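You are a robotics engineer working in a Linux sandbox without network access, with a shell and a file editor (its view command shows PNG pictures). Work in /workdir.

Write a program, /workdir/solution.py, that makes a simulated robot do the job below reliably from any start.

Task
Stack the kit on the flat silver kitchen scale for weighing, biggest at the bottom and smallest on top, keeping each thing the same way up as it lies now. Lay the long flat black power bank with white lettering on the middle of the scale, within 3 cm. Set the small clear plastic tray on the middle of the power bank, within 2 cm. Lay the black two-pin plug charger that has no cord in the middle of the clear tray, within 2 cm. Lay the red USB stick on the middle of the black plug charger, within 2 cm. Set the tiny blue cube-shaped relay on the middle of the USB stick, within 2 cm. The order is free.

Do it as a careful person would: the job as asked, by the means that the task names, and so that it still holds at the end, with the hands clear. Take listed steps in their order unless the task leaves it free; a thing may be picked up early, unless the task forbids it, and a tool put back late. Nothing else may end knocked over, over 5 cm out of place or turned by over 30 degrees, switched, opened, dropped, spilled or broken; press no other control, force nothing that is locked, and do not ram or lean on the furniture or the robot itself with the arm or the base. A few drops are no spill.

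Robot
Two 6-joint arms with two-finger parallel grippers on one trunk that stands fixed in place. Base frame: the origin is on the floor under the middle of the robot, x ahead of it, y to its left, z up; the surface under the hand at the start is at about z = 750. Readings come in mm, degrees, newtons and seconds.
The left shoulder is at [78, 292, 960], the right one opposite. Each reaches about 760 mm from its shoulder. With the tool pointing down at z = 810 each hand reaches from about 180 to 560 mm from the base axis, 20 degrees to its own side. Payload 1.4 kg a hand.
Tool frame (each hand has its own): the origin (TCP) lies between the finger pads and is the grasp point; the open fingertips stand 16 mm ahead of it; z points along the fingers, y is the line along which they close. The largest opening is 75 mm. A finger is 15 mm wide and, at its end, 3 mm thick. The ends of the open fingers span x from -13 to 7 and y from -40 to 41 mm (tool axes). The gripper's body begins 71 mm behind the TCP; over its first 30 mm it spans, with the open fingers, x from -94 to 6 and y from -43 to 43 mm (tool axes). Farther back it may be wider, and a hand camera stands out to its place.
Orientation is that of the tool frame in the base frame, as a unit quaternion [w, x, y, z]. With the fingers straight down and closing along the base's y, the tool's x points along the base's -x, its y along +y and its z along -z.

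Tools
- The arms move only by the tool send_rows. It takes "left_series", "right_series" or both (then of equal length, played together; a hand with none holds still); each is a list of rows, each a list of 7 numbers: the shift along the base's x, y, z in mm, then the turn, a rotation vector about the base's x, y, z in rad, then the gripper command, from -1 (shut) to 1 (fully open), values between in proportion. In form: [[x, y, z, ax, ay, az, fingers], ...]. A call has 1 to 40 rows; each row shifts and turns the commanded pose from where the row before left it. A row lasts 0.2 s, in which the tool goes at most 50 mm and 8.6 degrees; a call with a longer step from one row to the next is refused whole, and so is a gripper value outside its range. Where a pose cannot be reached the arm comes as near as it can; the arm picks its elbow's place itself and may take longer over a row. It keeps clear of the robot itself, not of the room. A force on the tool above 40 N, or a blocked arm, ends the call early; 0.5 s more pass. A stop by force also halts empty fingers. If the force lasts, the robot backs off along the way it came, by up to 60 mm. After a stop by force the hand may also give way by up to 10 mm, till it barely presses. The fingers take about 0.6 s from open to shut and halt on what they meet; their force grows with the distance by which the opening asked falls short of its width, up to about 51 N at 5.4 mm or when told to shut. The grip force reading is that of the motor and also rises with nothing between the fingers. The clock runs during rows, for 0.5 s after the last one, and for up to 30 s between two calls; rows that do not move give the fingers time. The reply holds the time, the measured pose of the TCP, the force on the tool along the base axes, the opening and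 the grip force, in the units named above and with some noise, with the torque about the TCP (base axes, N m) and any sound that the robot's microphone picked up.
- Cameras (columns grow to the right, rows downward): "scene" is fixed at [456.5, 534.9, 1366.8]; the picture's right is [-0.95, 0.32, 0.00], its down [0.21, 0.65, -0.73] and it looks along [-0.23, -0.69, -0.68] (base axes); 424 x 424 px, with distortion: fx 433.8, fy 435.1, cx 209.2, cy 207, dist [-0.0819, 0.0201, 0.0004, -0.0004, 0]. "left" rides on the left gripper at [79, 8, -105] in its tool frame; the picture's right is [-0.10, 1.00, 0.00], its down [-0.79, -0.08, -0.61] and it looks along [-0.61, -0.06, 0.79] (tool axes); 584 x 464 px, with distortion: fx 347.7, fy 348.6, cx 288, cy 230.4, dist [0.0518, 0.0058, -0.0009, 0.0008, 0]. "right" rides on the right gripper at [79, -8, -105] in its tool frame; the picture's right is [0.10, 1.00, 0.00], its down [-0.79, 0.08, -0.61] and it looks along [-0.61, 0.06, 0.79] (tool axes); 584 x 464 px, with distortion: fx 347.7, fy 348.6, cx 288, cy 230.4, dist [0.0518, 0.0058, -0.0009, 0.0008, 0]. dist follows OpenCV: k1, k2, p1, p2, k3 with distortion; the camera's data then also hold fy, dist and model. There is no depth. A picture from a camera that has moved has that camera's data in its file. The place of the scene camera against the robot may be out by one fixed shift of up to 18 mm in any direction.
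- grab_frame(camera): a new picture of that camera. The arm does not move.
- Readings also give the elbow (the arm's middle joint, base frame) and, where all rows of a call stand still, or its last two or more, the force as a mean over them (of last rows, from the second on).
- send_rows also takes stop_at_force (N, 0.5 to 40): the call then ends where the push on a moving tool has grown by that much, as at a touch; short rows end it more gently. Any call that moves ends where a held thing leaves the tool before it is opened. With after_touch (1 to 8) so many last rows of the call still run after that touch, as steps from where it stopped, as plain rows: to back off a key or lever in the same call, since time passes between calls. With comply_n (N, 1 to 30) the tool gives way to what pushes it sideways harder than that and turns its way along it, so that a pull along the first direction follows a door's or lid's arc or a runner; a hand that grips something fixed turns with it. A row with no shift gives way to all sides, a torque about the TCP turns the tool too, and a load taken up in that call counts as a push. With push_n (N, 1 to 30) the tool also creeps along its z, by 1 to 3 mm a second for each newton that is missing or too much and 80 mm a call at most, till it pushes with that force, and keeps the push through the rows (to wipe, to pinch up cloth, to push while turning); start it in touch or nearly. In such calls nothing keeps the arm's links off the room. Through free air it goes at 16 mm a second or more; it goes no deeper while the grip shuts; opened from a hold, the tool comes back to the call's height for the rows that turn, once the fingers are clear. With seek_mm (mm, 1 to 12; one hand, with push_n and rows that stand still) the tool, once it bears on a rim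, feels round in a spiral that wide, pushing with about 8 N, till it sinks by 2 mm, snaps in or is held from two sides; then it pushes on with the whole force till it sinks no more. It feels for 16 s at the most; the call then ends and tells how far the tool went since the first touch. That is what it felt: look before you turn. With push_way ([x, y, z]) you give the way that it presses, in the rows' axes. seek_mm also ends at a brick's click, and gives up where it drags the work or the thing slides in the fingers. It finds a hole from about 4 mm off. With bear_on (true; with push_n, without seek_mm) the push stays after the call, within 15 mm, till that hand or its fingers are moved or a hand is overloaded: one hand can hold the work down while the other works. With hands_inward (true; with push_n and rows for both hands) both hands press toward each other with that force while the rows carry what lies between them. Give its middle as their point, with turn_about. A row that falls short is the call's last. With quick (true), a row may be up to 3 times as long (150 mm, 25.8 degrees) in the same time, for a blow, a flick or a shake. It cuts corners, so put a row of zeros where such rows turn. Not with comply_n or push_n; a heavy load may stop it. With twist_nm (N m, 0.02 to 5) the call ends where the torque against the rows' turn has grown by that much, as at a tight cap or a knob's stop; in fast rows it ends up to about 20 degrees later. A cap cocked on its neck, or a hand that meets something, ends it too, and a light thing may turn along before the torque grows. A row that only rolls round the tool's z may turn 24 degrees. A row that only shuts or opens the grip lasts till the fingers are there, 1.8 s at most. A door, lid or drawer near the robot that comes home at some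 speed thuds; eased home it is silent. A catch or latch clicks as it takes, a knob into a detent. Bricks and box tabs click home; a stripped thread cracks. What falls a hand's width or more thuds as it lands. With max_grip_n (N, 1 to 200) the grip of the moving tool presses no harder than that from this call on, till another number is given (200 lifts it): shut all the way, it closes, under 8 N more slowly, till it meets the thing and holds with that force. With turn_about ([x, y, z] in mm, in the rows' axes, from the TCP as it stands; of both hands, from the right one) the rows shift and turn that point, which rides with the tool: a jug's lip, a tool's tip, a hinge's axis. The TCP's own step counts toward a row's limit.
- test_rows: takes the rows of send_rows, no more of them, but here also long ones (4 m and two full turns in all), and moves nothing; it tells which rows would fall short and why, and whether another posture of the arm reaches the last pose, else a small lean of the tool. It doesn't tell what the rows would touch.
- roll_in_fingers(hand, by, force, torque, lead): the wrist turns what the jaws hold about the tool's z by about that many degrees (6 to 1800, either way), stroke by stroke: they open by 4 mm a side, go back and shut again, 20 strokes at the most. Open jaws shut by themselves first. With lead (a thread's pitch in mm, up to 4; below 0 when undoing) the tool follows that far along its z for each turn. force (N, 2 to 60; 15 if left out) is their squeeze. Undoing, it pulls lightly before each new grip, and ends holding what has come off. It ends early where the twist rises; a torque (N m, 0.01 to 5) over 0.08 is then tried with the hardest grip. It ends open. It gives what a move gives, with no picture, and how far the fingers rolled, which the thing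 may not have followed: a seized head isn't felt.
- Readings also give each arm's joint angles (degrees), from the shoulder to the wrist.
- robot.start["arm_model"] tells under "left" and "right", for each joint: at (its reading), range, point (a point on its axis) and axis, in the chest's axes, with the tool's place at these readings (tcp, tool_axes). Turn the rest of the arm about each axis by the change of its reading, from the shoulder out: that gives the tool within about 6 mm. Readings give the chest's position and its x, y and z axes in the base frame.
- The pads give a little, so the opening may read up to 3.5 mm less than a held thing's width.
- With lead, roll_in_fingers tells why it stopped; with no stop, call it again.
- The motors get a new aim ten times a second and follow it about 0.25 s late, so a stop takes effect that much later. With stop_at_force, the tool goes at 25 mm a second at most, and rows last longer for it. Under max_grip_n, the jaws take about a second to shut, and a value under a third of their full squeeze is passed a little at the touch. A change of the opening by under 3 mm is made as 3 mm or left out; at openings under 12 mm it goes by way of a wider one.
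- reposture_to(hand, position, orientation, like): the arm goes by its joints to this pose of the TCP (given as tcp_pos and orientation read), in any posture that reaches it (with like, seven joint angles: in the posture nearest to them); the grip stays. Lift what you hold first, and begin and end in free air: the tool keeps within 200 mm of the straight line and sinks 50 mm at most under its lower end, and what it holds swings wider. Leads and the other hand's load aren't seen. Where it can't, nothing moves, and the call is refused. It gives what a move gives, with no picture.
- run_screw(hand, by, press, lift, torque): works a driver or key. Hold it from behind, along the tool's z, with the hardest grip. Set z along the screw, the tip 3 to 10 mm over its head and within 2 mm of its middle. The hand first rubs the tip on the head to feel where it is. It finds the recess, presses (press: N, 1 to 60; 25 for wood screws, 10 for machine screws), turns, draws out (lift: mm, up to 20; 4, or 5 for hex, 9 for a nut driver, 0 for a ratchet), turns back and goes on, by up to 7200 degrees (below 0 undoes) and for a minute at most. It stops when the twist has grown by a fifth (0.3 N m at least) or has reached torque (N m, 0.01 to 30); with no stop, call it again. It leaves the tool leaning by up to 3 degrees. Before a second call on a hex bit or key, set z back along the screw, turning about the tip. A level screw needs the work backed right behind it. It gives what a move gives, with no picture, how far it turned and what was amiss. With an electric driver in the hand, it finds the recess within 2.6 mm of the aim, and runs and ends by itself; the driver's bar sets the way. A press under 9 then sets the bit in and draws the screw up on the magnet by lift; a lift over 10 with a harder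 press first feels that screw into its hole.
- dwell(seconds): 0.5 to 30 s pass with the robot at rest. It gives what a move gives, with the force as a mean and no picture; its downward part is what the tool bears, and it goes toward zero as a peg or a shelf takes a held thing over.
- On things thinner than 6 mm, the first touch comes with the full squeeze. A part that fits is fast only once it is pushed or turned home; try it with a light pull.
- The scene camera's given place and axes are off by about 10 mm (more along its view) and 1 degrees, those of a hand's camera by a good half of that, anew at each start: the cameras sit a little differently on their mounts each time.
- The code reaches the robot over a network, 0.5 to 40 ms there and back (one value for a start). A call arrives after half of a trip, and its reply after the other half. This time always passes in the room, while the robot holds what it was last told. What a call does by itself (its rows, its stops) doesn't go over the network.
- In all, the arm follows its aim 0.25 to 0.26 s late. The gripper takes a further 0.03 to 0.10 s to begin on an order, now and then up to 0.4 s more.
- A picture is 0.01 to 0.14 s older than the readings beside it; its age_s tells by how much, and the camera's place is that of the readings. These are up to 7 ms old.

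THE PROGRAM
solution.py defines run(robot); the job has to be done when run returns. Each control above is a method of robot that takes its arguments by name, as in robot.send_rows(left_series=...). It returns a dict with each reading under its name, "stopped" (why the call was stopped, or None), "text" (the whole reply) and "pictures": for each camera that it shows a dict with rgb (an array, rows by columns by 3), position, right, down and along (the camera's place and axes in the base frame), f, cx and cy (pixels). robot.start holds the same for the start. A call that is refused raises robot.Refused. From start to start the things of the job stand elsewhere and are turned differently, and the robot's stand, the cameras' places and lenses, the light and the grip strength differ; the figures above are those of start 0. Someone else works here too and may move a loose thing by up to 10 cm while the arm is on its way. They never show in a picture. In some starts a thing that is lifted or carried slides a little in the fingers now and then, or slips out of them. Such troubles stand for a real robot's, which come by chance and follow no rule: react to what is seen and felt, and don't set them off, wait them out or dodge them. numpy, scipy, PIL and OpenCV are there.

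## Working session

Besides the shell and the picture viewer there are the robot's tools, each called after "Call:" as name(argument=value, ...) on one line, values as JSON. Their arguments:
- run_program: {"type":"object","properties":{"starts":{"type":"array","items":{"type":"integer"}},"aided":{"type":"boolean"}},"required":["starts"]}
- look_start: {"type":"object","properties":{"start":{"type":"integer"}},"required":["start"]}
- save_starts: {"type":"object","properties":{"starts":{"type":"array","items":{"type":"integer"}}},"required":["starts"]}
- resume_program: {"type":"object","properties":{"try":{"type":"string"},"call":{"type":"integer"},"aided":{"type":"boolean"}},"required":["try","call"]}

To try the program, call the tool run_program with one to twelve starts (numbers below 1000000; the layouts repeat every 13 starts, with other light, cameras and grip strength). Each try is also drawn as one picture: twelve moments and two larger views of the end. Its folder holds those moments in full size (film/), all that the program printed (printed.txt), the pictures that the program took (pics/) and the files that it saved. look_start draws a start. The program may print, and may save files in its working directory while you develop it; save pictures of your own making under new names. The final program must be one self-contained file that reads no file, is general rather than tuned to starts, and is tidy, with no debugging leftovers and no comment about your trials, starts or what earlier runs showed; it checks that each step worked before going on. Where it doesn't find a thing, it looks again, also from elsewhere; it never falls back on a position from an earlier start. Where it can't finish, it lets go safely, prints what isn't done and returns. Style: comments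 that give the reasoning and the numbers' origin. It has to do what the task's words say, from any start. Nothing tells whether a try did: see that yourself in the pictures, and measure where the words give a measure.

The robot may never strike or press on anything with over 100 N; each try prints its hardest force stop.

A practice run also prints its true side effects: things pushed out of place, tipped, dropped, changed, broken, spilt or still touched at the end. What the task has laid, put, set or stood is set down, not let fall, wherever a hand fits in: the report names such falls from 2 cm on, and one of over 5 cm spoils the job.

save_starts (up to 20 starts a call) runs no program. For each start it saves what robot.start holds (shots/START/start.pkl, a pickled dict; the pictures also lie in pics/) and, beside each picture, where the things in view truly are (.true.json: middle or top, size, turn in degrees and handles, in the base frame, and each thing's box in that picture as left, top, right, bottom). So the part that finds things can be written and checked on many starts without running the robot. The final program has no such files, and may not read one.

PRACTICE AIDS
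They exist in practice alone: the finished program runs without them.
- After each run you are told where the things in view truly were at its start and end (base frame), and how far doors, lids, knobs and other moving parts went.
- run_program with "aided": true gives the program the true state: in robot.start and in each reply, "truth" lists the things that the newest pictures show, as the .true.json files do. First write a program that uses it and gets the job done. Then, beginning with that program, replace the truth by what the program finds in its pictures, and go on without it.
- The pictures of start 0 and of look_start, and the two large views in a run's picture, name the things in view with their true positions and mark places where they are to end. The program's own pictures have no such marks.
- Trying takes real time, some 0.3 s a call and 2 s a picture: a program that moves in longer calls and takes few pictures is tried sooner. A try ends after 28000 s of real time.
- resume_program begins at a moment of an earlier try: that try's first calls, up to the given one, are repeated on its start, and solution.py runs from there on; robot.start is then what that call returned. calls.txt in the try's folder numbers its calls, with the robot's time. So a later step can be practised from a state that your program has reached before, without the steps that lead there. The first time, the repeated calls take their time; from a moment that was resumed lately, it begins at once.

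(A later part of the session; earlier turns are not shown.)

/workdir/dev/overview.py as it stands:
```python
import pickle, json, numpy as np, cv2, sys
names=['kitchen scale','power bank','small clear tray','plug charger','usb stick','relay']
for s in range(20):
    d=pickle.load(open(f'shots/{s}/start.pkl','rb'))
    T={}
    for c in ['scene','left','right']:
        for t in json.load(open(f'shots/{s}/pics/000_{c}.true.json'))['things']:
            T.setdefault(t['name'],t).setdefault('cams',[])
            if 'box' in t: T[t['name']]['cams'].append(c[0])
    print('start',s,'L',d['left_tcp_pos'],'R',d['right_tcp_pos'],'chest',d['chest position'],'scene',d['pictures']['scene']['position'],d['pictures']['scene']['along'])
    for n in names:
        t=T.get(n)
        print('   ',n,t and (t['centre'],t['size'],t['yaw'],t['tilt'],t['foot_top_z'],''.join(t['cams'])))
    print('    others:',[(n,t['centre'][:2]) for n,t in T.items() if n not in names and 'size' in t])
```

View /workdir/view/m0.png

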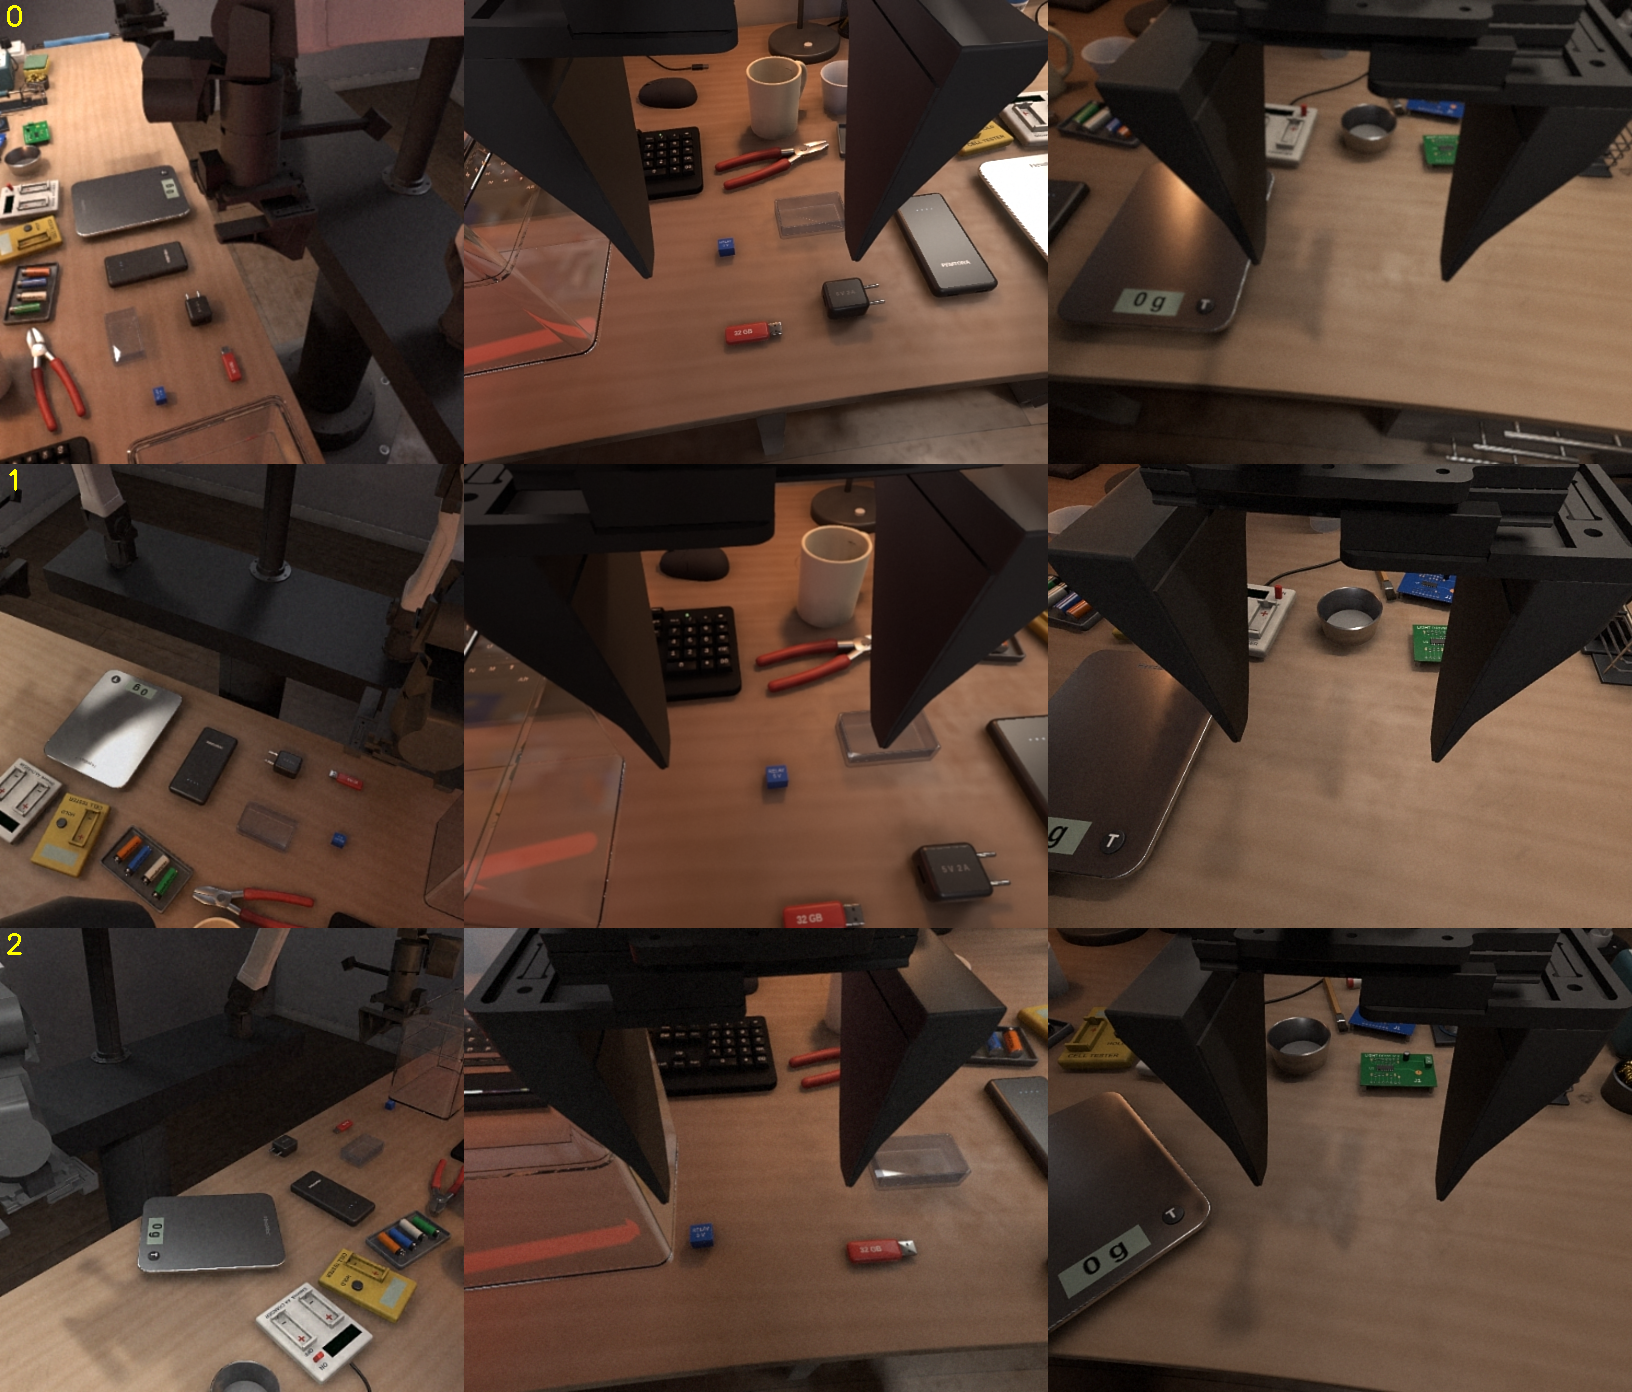

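View /workdir/view/m1.png

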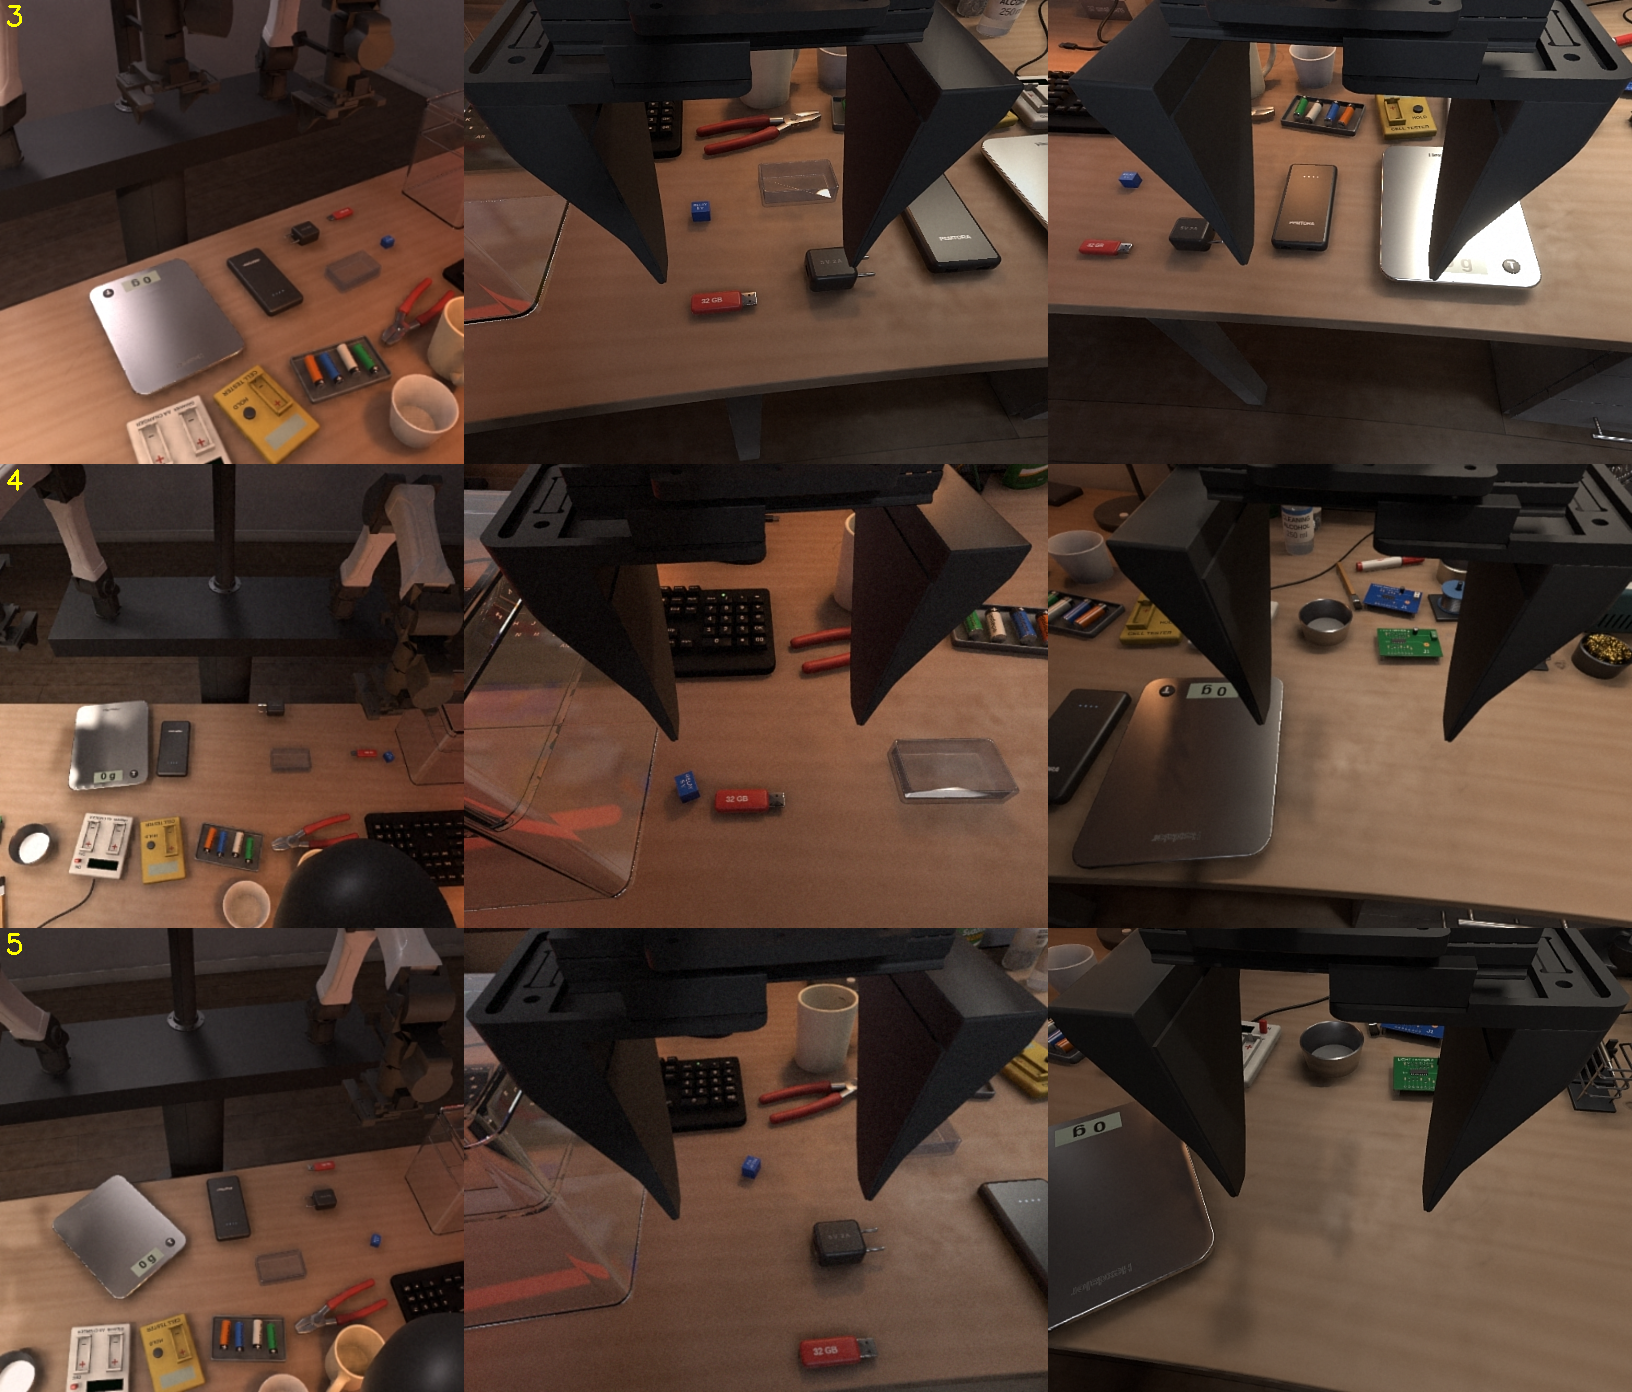

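```bash
cd /workdir; cat > dev/sm.py <<'E'
import pickle, numpy as np, cv2, sys
ims=[]
for s in range(6,18):
    d=pickle.load(open(f'shots/{s}/start.pkl','rb'))
    a=d['pictures']['scene']['rgb'].copy()
    print(s,a.shape,d['pictures']['scene']['f'],d['pictures']['left']['rgb'].shape,d['pictures']['left']['f'],d['pictures']['right']['f'],d['pictures']['left']['dist'],d['pictures']['left']['cx'],d['pictures']['left']['cy'])
    a=cv2.resize(a,(424,424))
    cv2.putText(a,str(s),(5,25),0,0.9,(255,255,0),2)
    ims.append(a)
cv2.imwrite('view/sm.png',np.vstack([np.hstack(ims[i:i+4]) for i in range(0,12,4)])[:,:,::-1])
E
python3 dev/sm.py; python3 dev/overview.py | tail -48 | grep -v others | cut -c1-150
```

```text
6 (424, 424, 3) 393.7 (464, 584, 3) 347.7 347.7 [ 0.0518  0.0058 -0.0009  0.0008  0.    ] 288.0 230.4
7 (424, 424, 3) 524.0 (464, 584, 3) 347.7 347.7 [ 0.0518  0.0058 -0.0009  0.0008  0.    ] 288.0 230.4
8 (424, 424, 3) 453.3 (464, 584, 3) 347.7 347.7 [ 0.0518  0.0058 -0.0009  0.0008  0.    ] 288.0 230.4
9 (424, 424, 3) 418.0 (464, 584, 3) 347.7 347.7 [ 0.0518  0.0058 -0.0009  0.0008  0.    ] 288.0 230.4
10 (424, 424, 3) 389.0 (464, 584, 3) 347.7 347.7 [ 0.0518  0.0058 -0.0009  0.0008  0.    ] 288.0 230.4
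11 (424, 424, 3) 367.8 (464, 584, 3) 347.7 347.7 [ 0.0518  0.0058 -0.0009  0.0008  0.    ] 288.0 230.4
12 (424, 424, 3) 400.8 (464, 584, 3) 347.7 347.7 [ 0.0518  0.0058 -0.0009  0.0008  0.    ] 288.0 230.4
13 (424, 424, 3) 407.3 (464, 584, 3) 347.7 347.7 [ 0.0518  0.0058 -0.0009  0.0008  0.    ] 288.0 230.4
14 (424, 424, 3) 454.4 (464, 584, 3) 347.7 347.7 [ 0.0518  0.0058 -0.0009  0.0008  0.    ] 288.0 230.4
15 (424, 424, 3) 429.7 (464, 584, 3) 347.7 347.7 [ 0.0518  0.0058 -0.0009  0.0008  0.    ] 288.0 230.4
16 (424, 424, 3) 424.1 (464, 584, 3) 347.7 347.7 [ 0.0518  0.0058 -0.0009  0.0008  0.    ] 288.0 230.4
17 (424, 424, 3) 405.7 (464, 584, 3) 347.7 347.7 [ 0.0518  0.0058 -0.0009  0.0008  0.    ] 288.0 230.4
start 14 L [285.6, 378.7, 1029.2] R [399.8, -384.2, 925.0] chest [0.0, -0.2, 959.9] scene [ 706.4  242.5 1563.4] [-0.5058 -0.2447 -0.8272]
    kitchen scale ([380.0, -120.0, 759.0], [170.0, 220.0, 18.0], -90.0, 0, [750.0, 768.0], 'sr')
    power bank ([380.0, 60.0, 758.0], [68.0, 140.0, 16.0], -90.0, 0, [750.0, 766.0], 'sl')
    small clear tray ([440.0, 200.0, 762.0], [85.0, 50.0, 24.0], -90.0, 0, [750.0, 774.0], 'sl')
    plug charger ([320.0, 180.0, 762.0], [62.0, 36.0, 24.0], -90.0, 0, [750.0, 774.0], 'sl')
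    usb stick ([300.0, 290.0, 754.0], [58.0, 18.0, 9.0], -90.0, 0, [750.0, 759.0], 'sl')
    relay ([410.0, 310.0, 758.0], [19.0, 16.0, 16.0], -90.0, 0, [750.0, 765.0], 'sl')
start 15 L [369.5, 342.7, 931.0] R [390.6, -415.4, 920.5] chest [0.1, -0.1, 960.1] scene [ 675.7 -618.4 1423.9] [-0.3224  0.6636 -0.675 ]
    kitchen scale ([447.0, -156.0, 759.0], [170.0, 220.0, 18.0], -41.0, 0, [750.0, 768.0], 'sr')
    power bank ([529.0, 56.0, 758.0], [68.0, 140.0, 16.0], -90.0, 0, [750.0, 766.0], 'sl')
    small clear tray ([488.0, 214.0, 762.0], [85.0, 50.0, 24.0], -90.0, 0, [750.0, 774.0], 'sl')
    plug charger ([371.0, 106.0, 762.0], [62.0, 36.0, 24.0], -90.0, 0, [750.0, 774.0], 'sl')
    usb stick ([403.0, 270.0, 754.0], [58.0, 18.0, 9.0], -90.0, 0, [750.0, 759.0], 'sl')
    relay ([427.0, 424.0, 758.0], [19.0, 16.0, 16.0], -88.0, 0, [750.0, 765.0], 'sl')
start 16 L [286.2, 270.5, 954.4] R [299.6, -404.5, 967.1] chest [0.1, 0.1, 960.0] scene [ 792.4  472.1 1340.7] [-0.5176 -0.5731 -0.6354]
    kitchen scale ([480.0, -170.0, 759.0], [170.0, 220.0, 18.0], -90.0, 0, [750.0, 768.0], 'slr')
    power bank ([480.0, 10.0, 758.0], [68.0, 140.0, 16.0], -90.0, 0, [750.0, 766.0], 'slr')
    small clear tray ([540.0, 150.0, 762.0], [85.0, 50.0, 24.0], -90.0, 0, [750.0, 774.0], 'sl')
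    plug charger ([420.0, 130.0, 762.0], [62.0, 36.0, 24.0], -90.0, 0, [750.0, 774.0], 'sl')
    usb stick ([400.0, 240.0, 754.0], [58.0, 18.0, 9.0], -90.0, 0, [750.0, 759.0], 'sl')
    relay ([510.0, 260.0, 758.0], [19.0, 16.0, 16.0], -90.0, 0, [750.0, 765.0], 'sl')
start 17 L [295.0, 260.7, 929.4] R [294.5, -412.0, 979.3] chest [-0.1, -0.2, 960.1] scene [ 831.   501.7 1328.7] [-0.5781 -0.5635 -0.5902]
    kitchen scale ([398.0, -256.0, 759.0], [170.0, 220.0, 18.0], 97.0, 0, [750.0, 768.0], 'sr')
    power bank ([407.0, -112.0, 758.0], [68.0, 140.0, 16.0], -90.0, 0, [750.0, 766.0], 'sr')
    small clear tray ([441.0, 145.0, 762.0], [85.0, 50.0, 24.0], -90.0, 0, [750.0, 774.0], 'sl')
    plug charger ([300.0, 112.0, 762.0], [62.0, 36.0, 24.0], -90.0, 0, [750.0, 774.0], 'sl')
    usb stick ([420.0, 314.0, 754.0], [58.0, 18.0, 9.0], -90.0, 0, [750.0, 759.0], 'sl')
    relay ([432.0, 367.0, 758.0], [19.0, 16.0, 16.0], -159.0, 0, [750.0, 765.0], 's')
start 18 L [346.8, 274.9, 930.3] R [384.3, -434.4, 927.1] chest [0.1, 0.1, 959.8] scene [ 867.2  -66.9 1584.3] [-0.5709  0.0769 -0.8174]
    kitchen scale ([445.0, -193.0, 759.0], [170.0, 220.0, 18.0], 126.0, 0, [750.0, 768.0], 'sr')
    power bank ([420.0, 21.0, 758.0], [68.0, 140.0, 16.0], -90.0, 0, [750.0, 766.0], 'sl')
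    small clear tray ([563.0, 93.0, 762.0], [85.0, 50.0, 24.0], -90.0, 0, [750.0, 774.0], 'sl')
    plug charger ([437.0, 204.0, 762.0], [62.0, 36.0, 24.0], -90.0, 0, [750.0, 774.0], 'sl')
    usb stick ([352.0, 234.0, 754.0], [58.0, 18.0, 9.0], -90.0, 0, [750.0, 759.0], 'sl')
    relay ([540.0, 286.0, 758.0], [19.0, 16.0, 16.0], 152.0, 0, [750.0, 765.0], 'sl')
start 19 L [339.3, 316.2, 930.1] R [274.0, -13.0, 931.3] chest [-0.1, 0.1, 960.1] scene [ 972.4  383.5 1381.9] [-0.6567 -0.3973 -0.641 ]
    kitchen scale ([451.0, -206.0, 759.0], [170.0, 220.0, 18.0], 7.0, 0, [750.0, 768.0], 'sr')
    power bank ([517.0, 69.0, 758.0], [68.0, 140.0, 16.0], -90.0, 0, [750.0, 766.0], 'slr')
    small clear tray ([557.0, 197.0, 762.0], [85.0, 50.0, 24.0], -90.0, 0, [750.0, 774.0], 'sl')
    plug charger ([396.0, 90.0, 762.0], [62.0, 36.0, 24.0], -90.0, 0, [750.0, 774.0], 'slr')
    usb stick ([454.0, 345.0, 754.0], [58.0, 18.0, 9.0], -90.0, 0, [750.0, 759.0], 'slr')
    relay ([629.0, 247.0, 758.0], [19.0, 16.0, 16.0], 58.0, 0, [750.0, 765.0], 'sl')
```

View /workdir/view/sm.png

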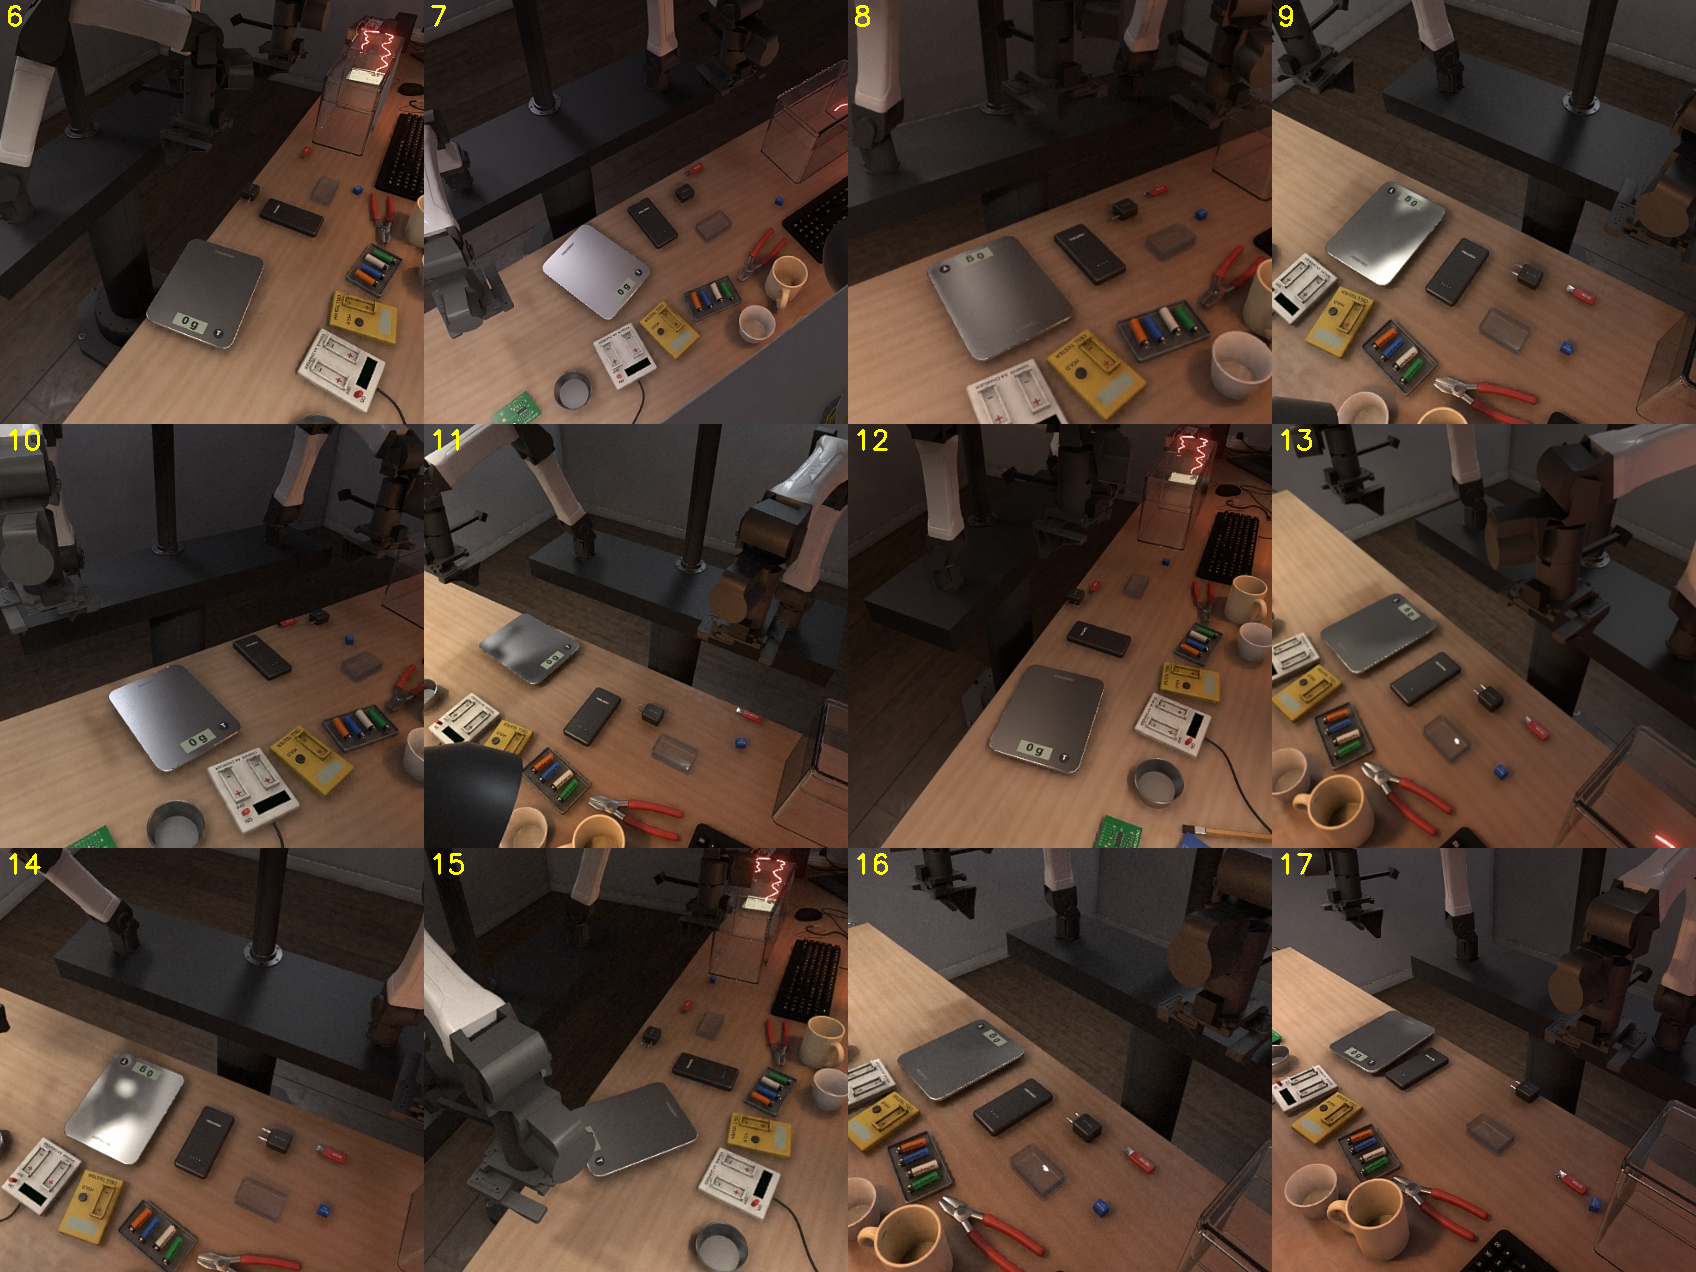

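```bash
cd /workdir; cat > dev/common.py <<'E'
import pickle, json, numpy as np, cv2
from scipy.spatial.transform import Rotation as Rot
from scipy.optimize import least_squares
np.set_printoptions(precision=2,suppress=True,linewidth=160)
def camR(p): 
    R=np.array([p['right'],p['down'],p['along']],float).T
    u,_,v=np.linalg.svd(R); return u@v
def proj(p,R,c,X):
    q=(X-c)@R
    x=q[:,0]/q[:,2]; y=q[:,1]/q[:,2]; r2=x*x+y*y
    k1,k2,p1,p2,k3=p['dist']
    k=1+k1*r2+k2*r2*r2
    return np.c_[p['f']*(x*k+2*p1*x*y+p2*(r2+2*x*x))+p['cx'],p['fy']*(y*k+p1*(r2+2*y*y)+2*p2*x*y)+p['cy']]
def corners(t):
    s=np.array(t['size'])/2
    g=np.array([[a,b,c] for a in(-1,1) for b in(-1,1) for c in(-1,1)])*s
    return Rot.from_euler('z',t['yaw'],degrees=True).apply(g)+t['centre']
def truecam(p,things,prior=0.02):
    R0=camR(p); c0=np.array(p['position'],float)
    H,W=p['rgb'].shape[:2]
    ts=[t for t in things if 'size' in t and 'box' in t and t['tilt']<3 and t['name'] not in('wide clear box','wide clear box lid')]
    def res(v):
        R=Rot.from_rotvec(np.radians(v[:3])).as_matrix()@R0; out=[]
        for t in ts:
            u=proj(p,R,c0+v[3:],corners(t)); b=np.r_[u.min(0),u.max(0)]
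            ok=(np.array(t['box'])>2)&(np.array(t['box'])<[W-3,H-3,W-3,H-3])
            out+=list((b-t['box'])[ok])
        return np.r_[out,v*prior]
    r=least_squares(res,np.zeros(6),loss='soft_l1')
    return r.x,np.sqrt(np.mean(r.fun[:-6]**2)) if len(r.fun)>6 else 99,len(ts)
def quat(q): return Rot.from_quat([q[1],q[2],q[3],q[0]]).as_matrix()
E
cat > dev/camerr.py <<'E'
from common import *
for c in ['scene','left','right']:
  for s in range(20):
    d=pickle.load(open(f'../shots/{s}/start.pkl','rb'))
    p=d['pictures'][c]
    v,e,n=truecam(p,json.load(open(f'../shots/{s}/pics/000_{c}.true.json'))['things'])
    if n>=3: print(c,s,v,round(e,2),n)
E
cd dev; python3 camerr.py
```

```text
scene 0 [ 0.68  2.3   0.13 37.58  6.11 19.23] 2.97 9
scene 1 [ 1.39 -0.15 -0.25 -4.42  0.08 -3.85] 4.62 7
scene 2 [ 0.37 -0.14  0.82 18.09 -6.49 11.67] 1.41 6
scene 3 [-0.3   1.96  2.2  51.39 27.8  -6.04] 4.88 7
scene 4 [ 0.03  0.54  1.21 53.41 21.23 -2.65] 0.71 6
scene 5 [ 0.08  2.2   0.42 39.54 28.74 -3.13] 2.17 7
scene 6 [ -1.79   1.61   1.28  42.68 -16.46  42.86] 1.48 6
scene 7 [-1.9   0.62  0.93 20.66 24.58 11.9 ] 3.04 9
scene 8 [-0.98  1.83  0.95 47.21 14.07 -3.35] 5.04 7
scene 9 [-0.51  0.35 -0.02 11.51  7.89  2.52] 2.25 6
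scene 10 [ 0.89  1.55  1.57 29.86  3.67 -5.54] 4.32 7
scene 11 [  0.15   3.12  -0.28  40.14   7.18 -11.5 ] 5.47 10
scene 12 [ -0.18   1.03  -0.45   9.92 -26.12  13.69] 1.8 8
scene 13 [ 0.87  3.09 -1.56 51.53 13.86 17.31] 4.82 9
scene 14 [-1.26  2.37 -0.28 24.91 -3.81  1.74] 3.53 8
scene 15 [ -2.08   1.04   0.38  35.57 -20.43  65.82] 1.39 6
scene 16 [ 0.17  1.02  0.48  4.44  0.03 -8.96] 5.27 8
scene 17 [  1.72   3.19  -0.7   41.78 -21.01  -4.84] 4.35 7
scene 18 [-0.03  0.81  0.56 17.21 34.55 -3.06] 2.97 8
scene 19 [ 0.96 -0.16 -0.59 16.08 -9.67 15.34] 2.06 6
left 0 [ 2.06 -0.25 -1.54 -2.13  1.09 -3.35] 9.17 7
left 1 [-0.04  2.74  0.68 26.72  7.03  1.5 ] 10.37 6
left 2 [-2.65  6.88  0.37 24.12 10.48 19.36] 4.51 5
left 3 [-1.1  -1.73 -0.12 -9.95 -0.51  4.81] 12.79 7
left 4 [ 0.24  8.18  4.54 36.28 -2.6  21.06] 0.82 3
left 5 [-0.24 -0.82  0.02  7.75  7.56 12.3 ] 8.9 5
left 6 [  0.92   2.41  -0.38   9.29 -11.5   12.89] 10.3 5
left 7 [ 0.33 -1.76 -2.29 -3.44  2.57  2.96] 17.02 7
left 8 [ 2.19  9.1  -1.64 30.37 10.6  18.64] 17.52 6
left 9 [-2.44 -0.34  3.52  1.58  1.76  8.04] 34.11 6
left 10 [-1.51  2.48 -0.37  0.67 12.8   8.81] 12.65 6
left 11 [-0.08  1.94 -1.61 20.89 -0.03 -3.38] 4.86 7
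left 12 [ -3.99  -2.09   0.39  -0.09 -13.7   -1.87] 24.52 6
left 13 [ 1.7  -0.02 -2.27 -6.39  0.65 -2.56] 9.68 7
left 14 [-0.2   5.11  0.67 28.09  2.84 17.98] 1.97 5
left 15 [  0.9   -1.02   2.13  -7.76 -16.29   6.17] 2.07 5
left 16 [ -0.01  -2.3    0.84 -12.17 -11.17   2.91] 14.56 7
left 17 [ -5.59   1.17   1.59  13.14  34.95 -12.73] 7.71 4
left 18 [-1.14 -3.4   0.98 -3.57 -0.96 -9.13] 17.71 6
left 19 [-0.14  1.76 -0.99 -9.55  4.84 12.57] 8.21 5
right 0 [ -0.65   0.32  -2.02 -10.43  24.98   9.52] 12.42 5
right 3 [  0.74   0.2   -2.11 -14.86   5.98   5.64] 19.51 6
right 5 [  5.59   1.58   6.36  -2.58 -55.08   9.15] 9.4 3
right 6 [ -3.63   0.35   4.71   4.94 -17.82  -5.66] 15.33 3
right 7 [ -0.38  -2.14  -4.46 -22.23  20.49 -10.93] 19.53 8
right 8 [-1.6  -2.65  0.86 -8.47  9.22  4.87] 19.22 7
right 11 [  0.64  -5.01   0.45 -12.77 -26.37 -11.71] 23.38 4
right 12 [-0.77 -0.22 -5.11 -7.05 10.47 -0.97] 11.24 7
right 13 [  0.46  -2.05  -0.4  -20.53  13.71 -14.93] 15.55 5
right 14 [  2.81   1.12   3.22   2.74 -13.04  14.72] 17.87 7
right 16 [  2.08  -3.17  -0.73 -20.18 -11.67   5.38] 11.5 4
right 18 [  6.33   1.43   6.33   0.29 -50.33   8.01] 10.68 3
right 19 [ -0.69   1.25   6.78  10.16 -45.43   0.33] 8.66 4
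```

```bash
cd /workdir/dev; cat > t1.py <<'E'
from common import *
for c,s in [('scene',0),('scene',1),('scene',4),('left',0),('left',1),('left',14)]:
    d=pickle.load(open(f'../shots/{s}/start.pkl','rb'))
    p=d['pictures'][c]
    print(c,s)
    for t in json.load(open(f'../shots/{s}/pics/000_{c}.true.json'))['things']:
        if 'size' in t and 'box' in t:
            u=proj(p,camR(p),np.array(p['position']),corners(t)); b=np.r_[u.min(0),u.max(0)]
            print('  ',t['name'],t['box'],b-t['box'])
E
python3 t1.py; python3 - <<'E'
import cv2,json,numpy as np
im=cv2.imread('/workdir/shots/14/pics/000_left.png')
im=cv2.resize(im,None,fx=2,fy=2,interpolation=cv2.INTER_CUBIC)
for t in json.load(open('/workdir/shots/14/pics/000_left.true.json'))['things']:
    if 'box' in t:
        b=[int(2*x+0.5) for x in t['box']]; cv2.rectangle(im,b[:2],b[2:],(0,255,0),1)
cv2.imwrite('/workdir/view/a.png',im)
E
```

```text
scene 0
   power bank [95, 220, 173, 264] [-8.14  0.07 -5.67  4.27]
   kitchen scale [64, 151, 173, 216] [-6.83 -0.68 -2.48  9.27]
   small clear tray [95, 281, 134, 335] [-8.56  1.13 -6.87  5.26]
   plug charger [169, 265, 194, 299] [-10.26  -2.6   -5.04   4.66]
   usb stick [202, 316, 221, 350] [-8.57  1.58 -5.35  4.71]
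   relay [139, 353, 153, 371] [-7.92  3.26 -7.52  4.72]
   wide clear box lid [115, 361, 290, 428] [-15.48  -0.03 122.99 460.77]
   pliers [24, 300, 79, 382] [-12.63  -4.71  -7.11  15.79]
   circuit board [20, 110, 47, 133] [-6.88 -1.93 -5.47  4.6 ]
   steel dish [4, 133, 38, 162] [-7.47 -1.18 -3.45  5.53]
scene 1
   power bank [154, 240, 218, 313] [10.62  4.61 11.27  6.7 ]
   kitchen scale [40, 187, 167, 297] [10.95  6.7  14.38 12.7 ]
   small clear tray [216, 308, 272, 356] [10.24  3.54 10.9   5.08]
   plug charger [241, 262, 276, 288] [ 8.08 -0.41 11.22  6.79]
   usb stick [300, 280, 332, 299] [8.92 2.71 9.88 5.13]
   relay [302, 336, 317, 352] [9.66 3.32 9.59 3.32]
   wide clear box [384, 293, 429, 422] [  8.95 -23.8  239.85  52.21]
   pliers [176, 387, 287, 406] [ 11.67 -10.05  11.35  20.19]
scene 4
   power bank [142, 235, 175, 286] [ 3.69 14.23  3.28 18.99]
   kitchen scale [62, 216, 136, 300] [ 0.31 14.14  4.5  22.26]
   small clear tray [247, 260, 285, 282] [ 5.79 13.87  7.94 16.87]
   plug charger [236, 216, 260, 230] [ 4.02 12.06  6.3  15.46]
   usb stick [320, 261, 345, 268] [ 7.54 12.74  8.82 14.85]
   relay [350, 262, 360, 274] [ 7.77 13.27 10.05 13.4 ]
   wide clear box lid [399, 188, 431, 250] [-12.02   8.82 120.58  29.23]
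   wide clear box [359, 222, 431, 295] [  7.66 -21.46 116.26  14.84]
left 0
   power bank [50, 166, 155, 271] [ 10.53 -11.69  13.29 -10.18]
   kitchen scale [-13, 186, 71, 312] [-194.52  -57.89   17.43  -15.85]
   small clear tray [203, 224, 274, 273] [ 1.53 -4.53  3.53 -7.48]
   plug charger [163, 144, 227, 186] [ 6.28 -5.8  10.41 -2.76]
   usb stick [266, 119, 322, 142] [ 9.28 -0.94  9.55  1.32]
   relay [313, 207, 330, 226] [ 4.56 -0.98  4.38 -0.79]
   wide clear box lid [557, 249, 591, 338] [ -70.99 -121.49  956.03   52.98]
   wide clear box [435, 82, 592, 312] [  0.3  -11.48 836.52  63.97]
   pliers [221, 274, 325, 325] [-7.08 -5.29  7.1  -4.75]
left 1
   power bank [-16, 70, 63, 214] [-80.82  -3.99  24.7    7.26]
   small clear tray [106, 159, 213, 218] [17.71  7.6  12.66  9.16]
   plug charger [36, 22, 137, 87] [13.8  20.3  20.73 18.46]
   usb stick [183, -6, 265, 27] [13.93 16.02 11.56 21.08]
   relay [259, 139, 282, 163] [10.15  8.19  8.99  8.72]
   wide clear box lid [571, 262, 590, 312] [  -86.98 -1470.66  8234.02    76.57]
   wide clear box [421, -15, 598, 296] [   1.17 -825.62 5353.9    60.56]
   pliers [177, 235, 281, 294] [-23.24  -0.28  16.33   6.7 ]
left 14
   power bank [-14, 113, 81, 229] [-38.    -2.44   6.47   0.04]
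   small clear tray [116, 188, 196, 236] [ 0.83 -3.92  4.95 -2.98]
   plug charger [68, 95, 140, 140] [-7.67 -2.1   3.13  0.45]
   usb stick [173, 75, 233, 98] [-1.46 -4.34  0.15 -0.29]
   relay [233, 173, 251, 192] [-0.6  -4.11  0.5  -3.57]
   wide clear box lid [400, 145, 591, 337] [ -18.43 -100.76  565.16   -3.14]
   wide clear box [358, 37, 595, 325] [ -0.93 -19.01 490.72  -4.01]
```

View /workdir/view/a.png

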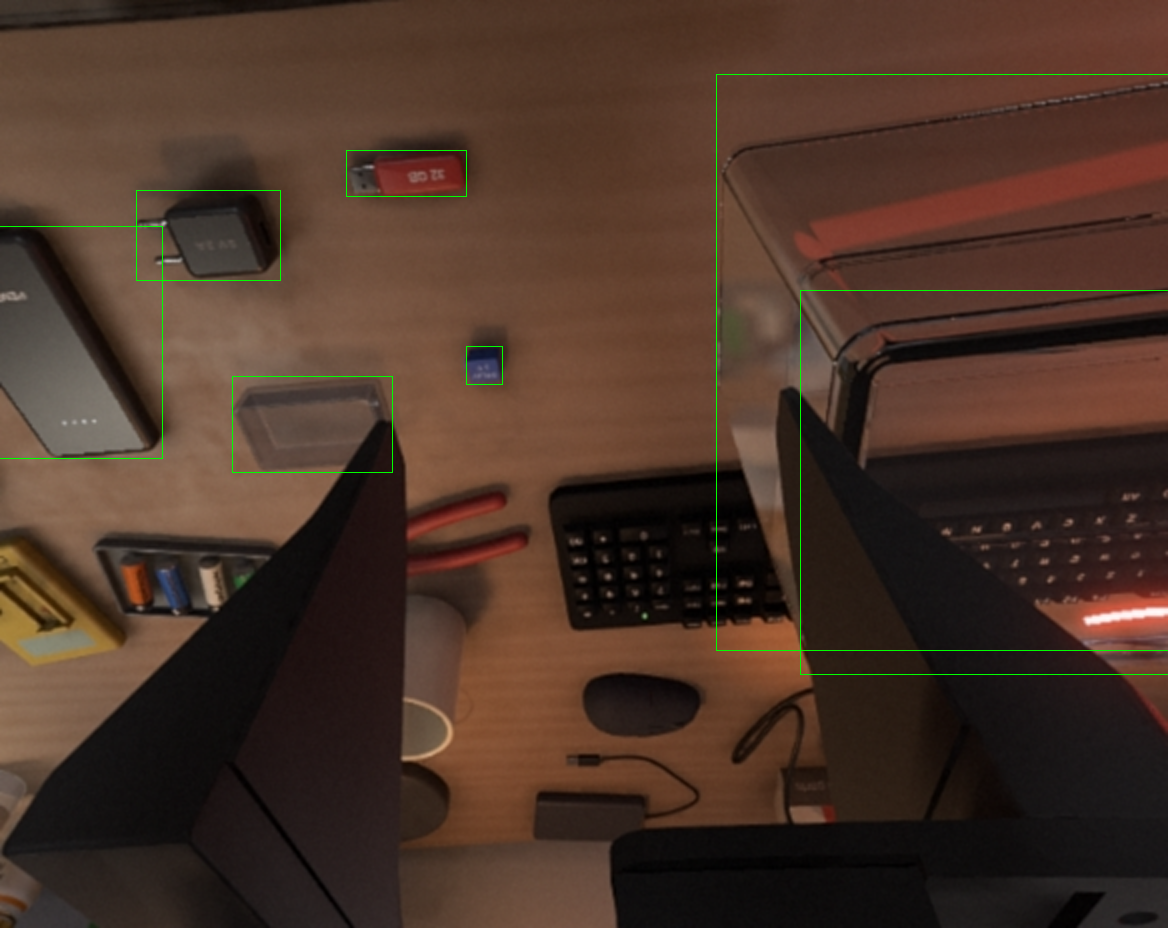

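```bash
cd /workdir; cat > dev/base_probe.py <<'E'
import numpy as np, pickle, time, math
from scipy.spatial.transform import Rotation as Rot
np.set_printoptions(precision=1,suppress=True,linewidth=170)
def quat(q): return Rot.from_quat([q[1],q[2],q[3],q[0]]).as_matrix()
DOWN=np.diag([-1.,1,-1])
def ori(yaw=0,tilt=0,lean=0):
    # tilt>0: fingers point away from the camera side
    return Rot.from_euler('z',yaw,degrees=True).as_matrix()@Rot.from_euler('y',-tilt,degrees=True).as_matrix()@Rot.from_euler('x',lean,degrees=True).as_matrix()@DOWN
class Bot:
    def __init__(s,robot):
        s.r=robot; s.last=robot.start; s.log=[('start',{},robot.start)]
        s.cmd={h:[np.array(robot.start[h+'_tcp_pos'],float),quat(robot.start[h+'_orientation'])] for h in('left','right')}
        s.g={'left':1.,'right':1.}
    def call(s,name,**k):
        t=time.time(); o=getattr(s.r,name)(**k); s.dt=time.time()-t
        s.log.append((name,k,o))
        if 'left_tcp_pos' in o: s.last=o
        return o
    def pos(s,h): return np.array(s.last[h+'_tcp_pos'],float)
    def R(s,h): return quat(s.last[h+'_orientation'])
    def go(s,h,p,R=None,g=None,step=30,still=1,**k):
        p0,R0=s.cmd[h]; p=np.array(p,float)
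        if R is None: R=R0
        if g is not None: s.g[h]=g
        w=Rot.from_matrix(R@R0.T).as_rotvec()
        n=max(1,math.ceil(np.linalg.norm(p-p0)/step),math.ceil(np.degrees(np.linalg.norm(w))/7))
        rows=[list(map(float,np.r_[(p-p0)/n,w/n,s.g[h]]))]*n+[[0,0,0,0,0,0,s.g[h]]]*still
        o=s.call('send_rows',**{h+'_series':rows},**k)
        s.cmd[h]=[p,R]
        print(h,'cmd',p,'err',s.pos(h)-p,'rot',np.degrees(Rot.from_matrix(s.R(h)@R.T).as_rotvec()),'F',o[h+'_force'],'w',o[h+'_grip_width'],'q',o[h+'_joint angles'],o['stopped'],'dt%.1f'%s.dt,list(o.get('pictures',{})))
        return o
    def pic(s,c): 
        o=s.call('grab_frame',camera=c); return o
    def save(s): pickle.dump(s.log,open('log.pkl','wb'))
E
cat dev/base_probe.py > solution.py; cat >> solution.py <<'E'
def run(robot):
    b=Bot(robot)
    try:
        print([m for m in dir(robot) if not m.startswith('_')])
        T={t['name']:t for t in robot.start['truth']}
        h='left'
        o=b.go(h,[330,150,950],ori()); print(o['text']); print(o.keys())
        for i in range(3): b.go(h,b.cmd[h][0])
        for i in range(4): b.go(h,b.cmd[h][0]+[2,0,0])
        for i in range(4): b.go(h,b.cmd[h][0]+[-2,0,0])
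        for i in range(4): b.go(h,b.cmd[h][0]+[0,2,0])
        for i in range(4): b.go(h,b.cmd[h][0]+[0,0,-2])
        for i in range(4): b.go(h,b.cmd[h][0]+[0,0,2])
        o=b.pic(h); print(o['text'],o.keys(),b.dt)
        o=b.call('test_rows',left_series=[[100,-300,-100,0,0,0,1],[100,0,0,0,0,0,1]]); print(o)
        for n,yaw in [('plug charger',-90),('usb stick',-90),('relay',-90),('small clear tray',-90),('power bank',0)]:
            c=np.array(T[n]['centre'])
            b.go(h,[c[0],c[1],900],ori(yaw)); b.pic(h)
            b.go(h,[c[0],c[1],820],ori(yaw)); b.pic(h)
            b.go(h,[c[0],c[1],900],ori(yaw))
        for g in (0.3,-0.3,-1):
            b.go(h,[350,100,950],ori(),g,still=4); b.pic(h)
    finally: b.save()
E
```

```text
(no output)
```

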